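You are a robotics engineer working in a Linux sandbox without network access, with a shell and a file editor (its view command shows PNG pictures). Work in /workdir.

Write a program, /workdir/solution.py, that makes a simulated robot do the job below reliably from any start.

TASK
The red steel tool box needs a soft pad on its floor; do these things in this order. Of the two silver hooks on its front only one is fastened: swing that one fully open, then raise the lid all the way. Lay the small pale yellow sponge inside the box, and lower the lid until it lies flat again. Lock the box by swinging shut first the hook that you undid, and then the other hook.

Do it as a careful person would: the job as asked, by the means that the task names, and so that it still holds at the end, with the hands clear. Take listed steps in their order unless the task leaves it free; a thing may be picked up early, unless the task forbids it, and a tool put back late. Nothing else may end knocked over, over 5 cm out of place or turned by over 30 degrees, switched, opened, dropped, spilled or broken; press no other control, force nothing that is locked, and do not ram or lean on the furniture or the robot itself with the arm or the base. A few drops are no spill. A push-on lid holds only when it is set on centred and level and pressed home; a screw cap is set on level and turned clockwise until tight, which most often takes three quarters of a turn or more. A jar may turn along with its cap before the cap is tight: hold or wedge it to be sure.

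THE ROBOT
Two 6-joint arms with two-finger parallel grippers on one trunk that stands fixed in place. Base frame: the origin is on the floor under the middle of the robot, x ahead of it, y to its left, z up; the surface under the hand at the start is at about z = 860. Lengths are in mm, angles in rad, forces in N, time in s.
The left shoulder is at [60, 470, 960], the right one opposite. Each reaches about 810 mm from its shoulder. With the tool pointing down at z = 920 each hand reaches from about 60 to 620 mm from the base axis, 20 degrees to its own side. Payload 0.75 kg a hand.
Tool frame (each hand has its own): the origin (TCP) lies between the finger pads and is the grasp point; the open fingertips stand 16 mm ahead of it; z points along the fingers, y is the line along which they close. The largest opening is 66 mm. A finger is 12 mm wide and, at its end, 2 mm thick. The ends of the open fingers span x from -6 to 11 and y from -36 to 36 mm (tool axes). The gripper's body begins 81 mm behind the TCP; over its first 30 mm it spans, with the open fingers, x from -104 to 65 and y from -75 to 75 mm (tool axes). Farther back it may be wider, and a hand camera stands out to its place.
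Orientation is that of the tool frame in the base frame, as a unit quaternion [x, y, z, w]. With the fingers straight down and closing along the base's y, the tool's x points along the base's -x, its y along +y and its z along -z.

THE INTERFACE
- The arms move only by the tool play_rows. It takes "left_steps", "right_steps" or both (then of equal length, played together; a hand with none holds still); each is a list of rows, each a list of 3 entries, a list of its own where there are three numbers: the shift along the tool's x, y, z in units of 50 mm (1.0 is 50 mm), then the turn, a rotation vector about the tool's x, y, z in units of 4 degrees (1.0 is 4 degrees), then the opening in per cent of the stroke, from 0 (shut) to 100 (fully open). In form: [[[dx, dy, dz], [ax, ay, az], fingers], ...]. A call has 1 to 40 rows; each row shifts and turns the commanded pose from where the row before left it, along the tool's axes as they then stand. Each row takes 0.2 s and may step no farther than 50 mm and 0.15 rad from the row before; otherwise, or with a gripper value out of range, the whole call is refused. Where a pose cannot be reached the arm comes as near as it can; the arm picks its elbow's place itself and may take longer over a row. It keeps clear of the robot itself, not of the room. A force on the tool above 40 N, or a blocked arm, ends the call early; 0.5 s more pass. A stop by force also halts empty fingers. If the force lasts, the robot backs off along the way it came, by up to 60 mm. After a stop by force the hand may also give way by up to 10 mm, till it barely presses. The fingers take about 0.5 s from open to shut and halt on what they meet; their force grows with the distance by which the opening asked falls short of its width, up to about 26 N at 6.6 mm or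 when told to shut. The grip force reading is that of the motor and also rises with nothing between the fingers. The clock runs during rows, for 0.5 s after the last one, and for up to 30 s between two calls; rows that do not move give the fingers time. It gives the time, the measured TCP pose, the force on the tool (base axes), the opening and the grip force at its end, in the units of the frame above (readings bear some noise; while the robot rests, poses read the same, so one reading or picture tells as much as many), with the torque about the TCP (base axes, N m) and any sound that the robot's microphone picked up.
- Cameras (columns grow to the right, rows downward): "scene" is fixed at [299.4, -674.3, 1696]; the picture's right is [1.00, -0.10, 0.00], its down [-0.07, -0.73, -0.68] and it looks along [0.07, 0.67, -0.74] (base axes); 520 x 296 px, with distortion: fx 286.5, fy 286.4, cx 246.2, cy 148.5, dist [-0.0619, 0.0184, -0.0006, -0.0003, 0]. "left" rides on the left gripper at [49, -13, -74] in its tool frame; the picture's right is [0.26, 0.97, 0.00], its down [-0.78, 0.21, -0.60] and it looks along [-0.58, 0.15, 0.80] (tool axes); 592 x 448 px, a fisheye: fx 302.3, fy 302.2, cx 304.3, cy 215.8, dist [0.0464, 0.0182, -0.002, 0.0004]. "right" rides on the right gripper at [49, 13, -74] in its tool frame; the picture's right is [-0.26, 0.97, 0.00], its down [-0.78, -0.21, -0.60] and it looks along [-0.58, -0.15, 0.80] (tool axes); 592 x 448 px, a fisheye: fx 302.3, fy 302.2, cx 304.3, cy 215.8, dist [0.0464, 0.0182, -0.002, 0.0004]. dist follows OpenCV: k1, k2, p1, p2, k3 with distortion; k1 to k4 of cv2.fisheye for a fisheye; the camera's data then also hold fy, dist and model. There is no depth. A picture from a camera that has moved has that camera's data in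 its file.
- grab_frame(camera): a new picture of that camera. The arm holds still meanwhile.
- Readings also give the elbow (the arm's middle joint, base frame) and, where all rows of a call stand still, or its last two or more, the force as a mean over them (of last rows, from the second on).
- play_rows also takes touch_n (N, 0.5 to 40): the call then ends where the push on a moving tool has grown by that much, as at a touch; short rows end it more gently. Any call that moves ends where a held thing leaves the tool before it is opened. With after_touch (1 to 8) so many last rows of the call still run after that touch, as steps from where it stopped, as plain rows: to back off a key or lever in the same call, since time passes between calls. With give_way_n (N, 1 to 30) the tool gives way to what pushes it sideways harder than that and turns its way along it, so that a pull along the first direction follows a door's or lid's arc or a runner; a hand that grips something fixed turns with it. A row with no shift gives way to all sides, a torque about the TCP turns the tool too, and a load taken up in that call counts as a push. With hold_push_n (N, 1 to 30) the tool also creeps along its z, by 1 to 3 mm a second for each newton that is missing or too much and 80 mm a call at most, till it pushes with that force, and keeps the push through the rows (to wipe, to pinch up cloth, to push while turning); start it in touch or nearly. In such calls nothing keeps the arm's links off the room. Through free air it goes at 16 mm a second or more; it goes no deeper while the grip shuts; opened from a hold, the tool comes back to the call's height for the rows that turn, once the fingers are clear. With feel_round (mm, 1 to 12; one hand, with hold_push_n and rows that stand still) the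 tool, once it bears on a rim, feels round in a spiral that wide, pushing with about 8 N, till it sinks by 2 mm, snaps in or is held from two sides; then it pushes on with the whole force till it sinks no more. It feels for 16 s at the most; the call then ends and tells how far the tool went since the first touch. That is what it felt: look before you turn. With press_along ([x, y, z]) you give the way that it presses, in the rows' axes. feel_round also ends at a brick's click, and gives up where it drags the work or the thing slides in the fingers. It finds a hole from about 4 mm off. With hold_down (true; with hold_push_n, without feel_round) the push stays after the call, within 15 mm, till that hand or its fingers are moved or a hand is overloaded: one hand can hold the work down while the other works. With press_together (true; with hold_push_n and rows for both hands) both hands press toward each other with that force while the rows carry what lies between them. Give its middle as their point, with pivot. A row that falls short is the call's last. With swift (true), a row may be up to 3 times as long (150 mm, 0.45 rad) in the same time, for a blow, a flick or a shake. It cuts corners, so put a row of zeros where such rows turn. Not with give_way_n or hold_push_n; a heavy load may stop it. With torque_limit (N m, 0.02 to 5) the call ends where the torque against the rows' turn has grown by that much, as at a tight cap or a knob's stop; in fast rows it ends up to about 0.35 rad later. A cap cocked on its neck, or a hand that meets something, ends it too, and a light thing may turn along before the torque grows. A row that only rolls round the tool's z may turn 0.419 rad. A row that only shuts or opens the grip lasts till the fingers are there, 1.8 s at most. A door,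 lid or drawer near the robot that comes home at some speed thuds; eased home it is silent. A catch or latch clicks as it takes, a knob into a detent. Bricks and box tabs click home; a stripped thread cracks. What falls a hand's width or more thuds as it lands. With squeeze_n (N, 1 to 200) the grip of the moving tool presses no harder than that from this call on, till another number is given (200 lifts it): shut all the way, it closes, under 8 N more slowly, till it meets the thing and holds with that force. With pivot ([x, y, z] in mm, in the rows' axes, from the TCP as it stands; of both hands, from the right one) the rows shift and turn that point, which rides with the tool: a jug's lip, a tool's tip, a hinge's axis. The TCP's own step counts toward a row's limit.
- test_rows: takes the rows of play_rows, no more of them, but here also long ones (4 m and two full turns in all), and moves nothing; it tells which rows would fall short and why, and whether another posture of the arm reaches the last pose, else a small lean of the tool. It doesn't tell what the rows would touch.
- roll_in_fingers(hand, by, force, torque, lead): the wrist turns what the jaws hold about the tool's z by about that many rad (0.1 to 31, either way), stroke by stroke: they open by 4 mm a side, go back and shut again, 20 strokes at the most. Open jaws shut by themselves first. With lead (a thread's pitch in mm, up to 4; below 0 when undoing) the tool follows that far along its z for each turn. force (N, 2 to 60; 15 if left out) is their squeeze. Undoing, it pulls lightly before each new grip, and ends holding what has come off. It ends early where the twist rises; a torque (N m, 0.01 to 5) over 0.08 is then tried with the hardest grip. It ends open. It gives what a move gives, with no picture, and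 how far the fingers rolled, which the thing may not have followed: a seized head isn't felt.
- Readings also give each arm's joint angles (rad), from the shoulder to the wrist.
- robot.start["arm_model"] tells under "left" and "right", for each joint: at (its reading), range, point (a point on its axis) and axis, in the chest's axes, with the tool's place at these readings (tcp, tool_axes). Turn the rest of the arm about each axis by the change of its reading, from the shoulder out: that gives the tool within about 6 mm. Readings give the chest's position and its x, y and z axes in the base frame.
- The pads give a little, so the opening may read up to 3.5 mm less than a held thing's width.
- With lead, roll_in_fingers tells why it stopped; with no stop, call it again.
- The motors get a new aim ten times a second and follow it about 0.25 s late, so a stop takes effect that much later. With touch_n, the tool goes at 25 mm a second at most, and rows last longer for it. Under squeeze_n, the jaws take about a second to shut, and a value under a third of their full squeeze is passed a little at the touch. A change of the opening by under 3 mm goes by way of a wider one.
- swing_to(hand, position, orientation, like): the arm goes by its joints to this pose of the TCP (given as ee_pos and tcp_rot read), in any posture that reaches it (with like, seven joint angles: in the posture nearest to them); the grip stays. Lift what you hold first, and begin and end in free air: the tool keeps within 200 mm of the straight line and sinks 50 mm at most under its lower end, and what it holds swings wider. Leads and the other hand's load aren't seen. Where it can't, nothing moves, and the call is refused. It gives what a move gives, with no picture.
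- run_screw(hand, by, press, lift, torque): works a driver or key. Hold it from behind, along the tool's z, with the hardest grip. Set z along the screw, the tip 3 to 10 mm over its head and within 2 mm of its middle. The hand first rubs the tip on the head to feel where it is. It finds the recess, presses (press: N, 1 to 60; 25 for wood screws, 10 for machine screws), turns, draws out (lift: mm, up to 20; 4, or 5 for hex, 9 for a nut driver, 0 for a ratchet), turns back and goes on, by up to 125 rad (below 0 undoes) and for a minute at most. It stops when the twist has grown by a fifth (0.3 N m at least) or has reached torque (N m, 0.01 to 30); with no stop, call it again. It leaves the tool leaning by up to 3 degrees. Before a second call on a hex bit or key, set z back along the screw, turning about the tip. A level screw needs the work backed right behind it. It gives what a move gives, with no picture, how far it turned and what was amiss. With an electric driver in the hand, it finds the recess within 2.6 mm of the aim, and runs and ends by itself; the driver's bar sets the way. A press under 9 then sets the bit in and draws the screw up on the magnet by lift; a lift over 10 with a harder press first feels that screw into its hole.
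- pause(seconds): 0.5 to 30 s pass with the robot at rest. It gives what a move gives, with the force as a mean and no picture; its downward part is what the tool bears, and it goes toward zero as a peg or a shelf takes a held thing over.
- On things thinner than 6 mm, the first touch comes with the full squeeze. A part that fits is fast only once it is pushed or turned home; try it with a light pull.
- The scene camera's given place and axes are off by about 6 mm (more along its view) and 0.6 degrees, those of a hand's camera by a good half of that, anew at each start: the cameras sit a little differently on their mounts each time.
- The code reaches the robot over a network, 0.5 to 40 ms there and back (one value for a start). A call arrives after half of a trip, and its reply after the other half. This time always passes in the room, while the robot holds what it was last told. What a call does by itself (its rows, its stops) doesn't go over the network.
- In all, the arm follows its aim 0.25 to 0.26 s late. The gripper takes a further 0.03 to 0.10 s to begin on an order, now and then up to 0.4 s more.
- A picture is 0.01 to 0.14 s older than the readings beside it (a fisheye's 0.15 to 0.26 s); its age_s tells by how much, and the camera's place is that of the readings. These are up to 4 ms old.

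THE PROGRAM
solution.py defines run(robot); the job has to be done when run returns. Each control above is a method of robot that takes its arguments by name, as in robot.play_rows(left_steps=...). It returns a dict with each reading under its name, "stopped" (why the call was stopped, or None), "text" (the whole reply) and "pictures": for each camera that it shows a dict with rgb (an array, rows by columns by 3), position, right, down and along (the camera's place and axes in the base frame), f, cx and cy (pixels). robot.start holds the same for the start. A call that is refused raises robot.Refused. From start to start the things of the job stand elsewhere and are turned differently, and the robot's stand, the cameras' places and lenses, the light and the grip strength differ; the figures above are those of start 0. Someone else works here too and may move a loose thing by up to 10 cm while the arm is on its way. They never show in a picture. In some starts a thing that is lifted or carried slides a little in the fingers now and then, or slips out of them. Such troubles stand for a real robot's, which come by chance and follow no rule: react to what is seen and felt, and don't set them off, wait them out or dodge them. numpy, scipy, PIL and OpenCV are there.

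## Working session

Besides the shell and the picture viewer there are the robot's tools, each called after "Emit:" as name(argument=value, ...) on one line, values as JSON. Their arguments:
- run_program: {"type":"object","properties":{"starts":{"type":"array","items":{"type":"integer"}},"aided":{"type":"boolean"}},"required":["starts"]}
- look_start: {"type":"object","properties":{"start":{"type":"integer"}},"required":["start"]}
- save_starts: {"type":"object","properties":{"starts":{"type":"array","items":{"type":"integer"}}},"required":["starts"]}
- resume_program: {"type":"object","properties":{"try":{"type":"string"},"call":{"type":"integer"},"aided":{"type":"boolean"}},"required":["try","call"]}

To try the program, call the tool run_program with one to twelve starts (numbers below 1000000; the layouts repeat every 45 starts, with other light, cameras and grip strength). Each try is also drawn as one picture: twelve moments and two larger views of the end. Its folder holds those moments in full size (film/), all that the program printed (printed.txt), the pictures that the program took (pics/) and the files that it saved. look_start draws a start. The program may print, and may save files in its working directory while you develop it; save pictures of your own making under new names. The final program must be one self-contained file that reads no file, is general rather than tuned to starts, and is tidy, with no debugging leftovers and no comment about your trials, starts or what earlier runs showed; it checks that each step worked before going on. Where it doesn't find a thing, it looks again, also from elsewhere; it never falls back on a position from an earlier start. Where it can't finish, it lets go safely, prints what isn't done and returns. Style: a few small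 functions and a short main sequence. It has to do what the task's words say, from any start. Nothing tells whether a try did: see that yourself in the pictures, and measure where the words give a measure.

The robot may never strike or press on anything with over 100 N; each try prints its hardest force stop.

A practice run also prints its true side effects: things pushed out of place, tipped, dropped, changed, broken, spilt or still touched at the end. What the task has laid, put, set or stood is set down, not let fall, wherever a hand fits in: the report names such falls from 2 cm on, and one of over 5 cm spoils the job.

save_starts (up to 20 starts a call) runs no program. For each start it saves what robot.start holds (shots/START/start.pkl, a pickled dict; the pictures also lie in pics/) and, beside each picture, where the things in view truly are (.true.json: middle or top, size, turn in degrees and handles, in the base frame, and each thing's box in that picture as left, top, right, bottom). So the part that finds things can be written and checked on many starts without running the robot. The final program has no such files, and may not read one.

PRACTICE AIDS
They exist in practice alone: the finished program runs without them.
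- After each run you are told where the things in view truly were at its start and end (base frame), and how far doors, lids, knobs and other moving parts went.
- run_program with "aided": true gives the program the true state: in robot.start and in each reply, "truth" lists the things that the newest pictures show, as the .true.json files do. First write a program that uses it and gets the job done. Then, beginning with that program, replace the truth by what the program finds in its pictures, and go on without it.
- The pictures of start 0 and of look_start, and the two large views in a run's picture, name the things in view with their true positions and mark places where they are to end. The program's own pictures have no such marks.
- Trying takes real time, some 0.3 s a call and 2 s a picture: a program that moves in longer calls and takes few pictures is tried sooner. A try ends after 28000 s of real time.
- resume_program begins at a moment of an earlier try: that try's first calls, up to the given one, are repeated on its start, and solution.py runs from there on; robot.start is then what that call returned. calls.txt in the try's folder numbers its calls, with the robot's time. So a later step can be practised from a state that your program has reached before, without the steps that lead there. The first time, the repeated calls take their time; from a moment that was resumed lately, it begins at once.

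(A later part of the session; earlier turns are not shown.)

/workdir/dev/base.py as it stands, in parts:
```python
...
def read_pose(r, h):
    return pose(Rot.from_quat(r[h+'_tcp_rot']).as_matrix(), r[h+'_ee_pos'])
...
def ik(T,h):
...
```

```bash
cd /workdir; cat > dev/fr.py <<'E'
import sys; sys.path.insert(0,'/workdir/dev')
from base import *
np.set_printoptions(precision=3, suppress=True, linewidth=200)
for s in (9,11,34):
    D=pickle.load(open(f'runs/008_start{s}/fr.pkl','rb'))
    print('start',s,len(D))
    prev=None
    for i,(h,T,r,k) in enumerate(D):
        q=np.array(r[h+'_joint angles']); qm,_=ik(read_pose(r,h),h); qc,d=ik(T,h)
        if s==9 and i<40: print(h[0],k[0],'ik-read',(qm-q)*1000//1,'cmd-meas',((qm-qc)*1000).round(),'dq',None if prev is None else ((qc-prev)*1000).round(), int(d))
        prev=qc
E
python3 dev/fr.py
```

```text
start 9 134
r s ik-read [ 1. -2.  0.  1.  0. -1.  0.] cmd-meas [-3. -1.  0. 15. -1.  8. -1.] dq None 470
r g ik-read [-1. -2.  0.  1.  0. -2.  1.] cmd-meas [ 9. 20.  0. 17. -9. -9. 11.] dq [-76. -21.   0.  -4.  77.  36. -90.] 471
r g ik-read [ 0. -2.  0.  3. -2. -2.  1.] cmd-meas [-3. 12.  0. 16.  3. -3. -1.] dq [ 13.   8.   0. -14. -24.  11.  25.] 474
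r g ik-read [ 1. -2.  0.  1. -2.  0.  3.] cmd-meas [ 2.  3.  0. 11. -7. -0.  2.] dq [  76.   75.    0. -115.   -4.   43.   77.] 495
r g ik-read [-2. -3.  0.  1. -1.  0. -1.] cmd-meas [ 7. 25.  0. -3. -7.  6.  1.] dq [ -54. -124.    0.  164.  113.  -84.   27.] 464
r g ik-read [ 0. -2.  0.  1. -2. -1.  2.] cmd-meas [ 1. 20.  0.  9. -2.  4. 11.] dq [  9.   4.   0. -11. -25.   1. -12.] 467
r g ik-read [ 1. -3.  0.  1. -3. -2.  3.] cmd-meas [ 5.  7.  0. 12. -2. -1.  3.] dq [-13.  13.   0.  -5.   0.   6. -11.] 468
r g ik-read [ 0. -2.  0.  2. -2. -2.  1.] cmd-meas [ 4. 10.  0.  4. -4. -2.  4.] dq [ 0. -2.  0.  9. -8.  1. -3.] 466
r g ik-read [ 0. -2.  0.  1. -3. -1.  3.] cmd-meas [ 8. -1.  0.  0. -6.  5.  9.] dq [-22.  24.   0.   3.  12. -54. -45.] 465
r g ik-read [-2. -2.  0.  3. -1. -1. -2.] cmd-meas [-0.  7.  0. -5. -2.  6. -6.] dq [  8.  -9.   0.   7. -16.  -1.  26.] 464
r g ik-read [ 0. -1.  0.  1. -1. -1.  0.] cmd-meas [ 5.  1.  0. 16.  1. -3.  3.] dq [ -4.  68.   0. -81. -52.  30. -36.] 480
r g ik-read [-2. -1.  0.  0.  0. -1.  0.] cmd-meas [-5. 26.  0.  2.  2.  4. -5.] dq [ 25. -27.   0.  31. -12. -33.  22.] 474
r g ik-read [ 0. -2.  0.  0.  0. -2. -2.] cmd-meas [-10.  29.   0.  -3.   8.   4. -13.] dq [ 23. -20.   0.  30. -21.  -2.  24.] 468
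r g ik-read [ 1. -2.  0.  0. -2.  0.  1.] cmd-meas [-8. 24.  0.  1.  8.  3. -8.] dq [ 30.  -0.   0.  10. -18.  -7.  26.] 466
r g ik-read [-1. -1.  0.  1. -1. -1.  0.] cmd-meas [ 3. -1.  0. 19. -1.  1.  3.] dq [-111.   72.    0.  -36.   61.   -3. -228.] 473
r g ik-read [-1. -2.  0.  3.  1. -2. -2.] cmd-meas [ -0.  -3.   0.  21.  -6. -11.  -5.] dq [  21.   71.    0. -174.   41.   96.   24.] 504
r g ik-read [-1. -2.  0.  2.  0. -1.  0.] cmd-meas [ 0. 12.  0.  0.  0.  2. -3.] dq [  2. -15.   0.  28. -11. -11.   2.] 499
r s ik-read [-1. -2.  0.  1. -2. -1.  2.] cmd-meas [-5.  1.  0. 19. 10.  7. -6.] dq [  88.  293.    0. -249. -203. -434.  274.] 538
r g ik-read [ 0. -2.  0.  2.  0. -2. -2.] cmd-meas [ -2.   1.   0.  21.  -1. -10.   2.] dq [ 14.  33.   0. -53. -10.  62.  -2.] 545
r g ik-read [-1. -3.  0.  2. -3. -1.  2.] cmd-meas [ 2.  4.  0. 17.  4. -7.  3.] dq [ -6.  14.   0. -81. -56.  75. -11.] 555
r g ik-read [-1. -2.  0.  1. -1.  0.  0.] cmd-meas [-3. 40.  0. -1.  2. -4.  3.] dq [ 92. -62.   0. 122. -94.  -1.  82.] 540
r g ik-read [ 0. -1.  0.  0. -4. -1.  3.] cmd-meas [ 1. 24.  0. 17.  3. -4.  6.] dq [ -2.  16.   0. -35.  -3.  10.  -1.] 544
r g ik-read [-1. -2.  0.  1. -2.  0.  0.] cmd-meas [ 4.  4.  0. 15. -1. -2.  3.] dq [ -16.   86.    0. -165.   90.  128. -141.] 564
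r g ik-read [-1. -3.  0.  3. -2. -2.  0.] cmd-meas [-5. 45.  0. -5.  6.  7. -7.] dq [  9. -48.   0.  43. -21. -14.   7.] 560
r g ik-read [ 0. -4.  0.  2. -2. -2.  2.] cmd-meas [  5.  42.   0. -10.  -5.   6.   7.] dq [-13.  -5.   0.  25.  18.  -1. -13.] 557
r g ik-read [-2. -2.  0.  1. -1.  0.  3.] cmd-meas [ 4.  9.  0. 13. -5. -1.  0.] dq [  0.  35.   0. -53.   4.  27.  18.] 563
r g ik-read [ 0. -3.  0.  4. -2. -2.  0.] cmd-meas [-1.  9.  0.  9. -5.  4.  7.] dq [  7.  -1.   0.   4.   1. -14. -21.] 562
r g ik-read [-1. -4.  0.  3. -3. -3.  2.] cmd-meas [ 4.  3.  0. 19. -4. -5.  6.] dq [-13.  10.   0. -17.  15.   5. -14.] 564
r g ik-read [ 1. -3.  0.  5. -2. -5.  3.] cmd-meas [ 1.  4.  0. 18.  3. -2.  4.] dq [  3.  75.   0. -39.  -9.  -4. -45.] 568
r g ik-read [ 0. -3.  0.  5.  0. -6. -1.] cmd-meas [ 4. 24.  0. -3.  5.  6. -2.] dq [ -8. -21.   0.  39.  -3. -24.   0.] 564
r g ik-read [ 0. -2.  0.  2. -2. -2. -1.] cmd-meas [ 4. 28.  0.  2.  1.  2. -6.] dq [-3. -2.  0. -7. -2.  7.  5.] 565
r g ik-read [ 0. -1.  0. -1. -1.  0.  0.] cmd-meas [ 2. 37.  0. -9.  4.  4. -2.] dq [-3. -8.  0.  9. -2.  4. -4.] 564
r g ik-read [-1. -3.  0.  1. -3.  0.  2.] cmd-meas [ 2.  2.  0. 19. -2. -3.  6.] dq [  -8.   56.    0.  -76.   35.   42. -116.] 572
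r g ik-read [-1. -3.  0.  4. -1. -3.  0.] cmd-meas [ -5.  36.   0.   6.   6.   1. -11.] dq [  33. -116.    0.  241.  -49. -173.  130.] 544
r s ik-read [-1. -3.  0.  2. -2. -2.  1.] cmd-meas [  3.  38.   0.  -3.  16.  10. -15.] dq [-210. -170.    0.  387. -590. -782.  740.] 482
r g ik-read [ 0. -2.  0.  1. -4. -1.  3.] cmd-meas [-2. 38.  0.  1. 12. -2. -9.] dq [ 5. -2.  0.  2. -9. 10.  6.] 482
r g ik-read [ 0. -2.  0.  3. -7. -1.  4.] cmd-meas [ -5.  25.   0.   2.  11.  -3. -12.] dq [17. 13.  0.  2. 45.  6. 26.] 482
r g ik-read [-1. -3.  0.  3. -4. -2.  2.] cmd-meas [ 1. 19.  0. 15. 11. -3. -5.] dq [-15.   5.   0. -85.  81.  27. -74.] 497
r g ik-read [ 0. -1.  0.  2. -9.  0.  6.] cmd-meas [ -1.  28.   0.  -5.  12.   5. -14.] dq [  2.  -8.   0.  21. -36.  -6.  40.] 493
r g ik-read [-2. -2.  0.  1. -2. -2.  2.] cmd-meas [  2.  17.   0.  -0.  12.   4. -10.] dq [ -8.  10.   0.  32. -75. -51.  68.] 488
start 11 136
start 34 136
```

```bash
cd /workdir; cat > dev/fr.py <<'E'
import sys; sys.path.insert(0,'/workdir/dev')
from base import *
from scipy.optimize import least_squares
import matplotlib; matplotlib.use('Agg')
E
python3 -c "import matplotlib" ; cat > dev/fr.py <<'E'
import sys; sys.path.insert(0,'/workdir/dev')
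from base import *
from scipy.optimize import least_squares
np.set_printoptions(precision=3, suppress=True, linewidth=200)
def feats(q,T,h):
    sg=1 if h=='right' else -1
    a=sg*q[0]; u=q[1]+0.1974; f=q[1]+q[3]; rad=np.array([np.cos(a),np.sin(a),0]); z=T[:3,2]
    fw=rad*np.sin(f)+np.array([0,0,np.cos(f)]); l=np.array([-np.sin(a),np.cos(a),0]); d=np.cross(l,fw)
    q4=sg*q[4]; y0=np.cos(q4)*l-np.sin(q4)*d
    g=np.cross(z,[0,0,-1]); gx=np.cross(T[:3,0],[0,0,-1])
    return {0:[0,0,0],1:[np.sin(u),np.sin(f),g@l],3:[0,np.sin(f),g@l],4:[0,sg*gx@fw,sg*g@fw],5:[0,gx@y0,g@y0],6:[0,sg*gx@z,0]}
R=[]
for s in (9,11,34):
    D=pickle.load(open(f'runs/008_start{s}/fr.pkl','rb'))
    for i,(h,T,r,k) in enumerate(D):
        qm,_=ik(read_pose(r,h),h); qc,d=ik(T,h)
        if k=='go': R.append((s,h,qc,qm,pc,pm,feats(qc,T,h),T))
        pc,pm=qc,qm
P={}
for j in (0,1,3,4,5,6):
    qc,qm,pc,pm=[np.array([x[k][j] for x in R])*1000 for k in (2,3,4,5)]; F=np.array([x[6][j] for x in R])
    def pred(p):
        sag=F@p[:3]; d=p[3]+p[4]*np.abs(sag); lo,hi=qc+sag+p[5]-d,qc+sag+p[5]+d
        x=pm+p[6]*(qc-pc)
        return np.clip(x,lo,hi)
    f=least_squares(lambda p: np.r_[pred(p)-qm,p[:3]*1e-3],[5,5,5,8,0,0,0.1],loss='soft_l1',f_scale=2)
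    e=pred(f.x)-qm; print(j,f.x,'raw',np.std(qm-qc).round(1),'res',e.std().round(1),np.median(np.abs(e)).round(1),[e[[x[0]==s and x[1]==h for x in R]].mean().round(1) for s in (9,11,34) for h in ('left','right')])
    dq=qc-pc; sag=F@f.x[:3]; ee=(qm-qc-sag-f.x[5])*np.sign(dq)
    print('   ',[(b,ee[(abs(dq)>=b)&(abs(dq)<c)].mean().round(1),ee[(abs(dq)>=b)&(abs(dq)<c)].std().round(1)) for b,c in zip((0,3,8,15,30,60),(3,8,15,30,60,500))])
E
python3 dev/fr.py | sed 's/np.float64//g'
```

```text
0 [  0.      0.      0.      3.414 -11.406   0.279  -0.109] raw 4.1 res 2.5 1.5 [(0.2), (0.0), (0.9), (-0.3), (0.1), (-0.2)]
    [(0, (-0.4), (2.3)), (3, (-2.5), (2.0)), (8, (-3.2), (2.2)), (15, (-3.8), (2.9)), (30, (-4.1), (2.8)), (60, (-4.0), (3.3))]
1 [15.549  5.534  4.042 10.528  0.575  7.529 -0.023] raw 14.1 res 2.4 1.2 [(0.1), (-0.2), (0.1), (0.6), (0.1), (-0.3)]
    [(0, (-2.1), (12.2)), (3, (-1.7), (9.5)), (8, (-6.0), (9.1)), (15, (-12.3), (6.4)), (30, (-16.3), (4.4)), (60, (-15.9), (3.6))]
3 [ 0.     2.471  2.112  8.56   0.145  3.716 -0.057] raw 9.6 res 4.9 2.1 [(-0.1), (1.7), (-0.7), (-1.5), (0.3), (-0.5)]
    [(0, (0.4), (6.8)), (3, (-3.7), (6.5)), (8, (-5.7), (4.6)), (15, (-8.1), (6.3)), (30, (-9.2), (4.1)), (60, (-10.2), (7.7))]
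4 [ 0.    -0.172  9.522  2.291  0.968 -0.564 -0.271] raw 117.9 res 117.7 2.1 [(1.2), (-17.5), (-1.2), (-1.2), (0.2), (0.3)]
    [(0, (-0.3), (3.3)), (3, (-2.2), (2.7)), (8, (-2.7), (7.1)), (15, (-3.2), (5.5)), (30, (-5.6), (5.5)), (60, (-5.6), (7.4))]
5 [ 0.     1.929  1.372  5.052 -0.301  1.678 -0.076] raw 5.9 res 3.9 2.6 [(-0.0), (0.9), (-0.1), (0.6), (-0.2), (-0.2)]
    [(0, (-0.6), (3.8)), (3, (-2.2), (3.6)), (8, (-4.2), (3.6)), (15, (-4.1), (4.6)), (30, (-5.7), (4.1)), (60, (-5.4), (3.6))]
6 [ 0.     1.04  -0.     3.701  2.35   0.504  0.124] raw 119.2 res 118.8 3.0 [(-0.5), (17.4), (1.0), (0.8), (-0.7), (-0.6)]
    [(0, (-1.4), (5.7)), (3, (-1.8), (4.3)), (8, (-3.5), (3.9)), (15, (-3.8), (6.9)), (30, (-4.6), (5.5)), (60, (-5.7), (7.7))]Traceback (most recent call last):
  File "<string>", line 1, in <module>
    import matplotlib
ModuleNotFoundError: No module named 'matplotlib'
```

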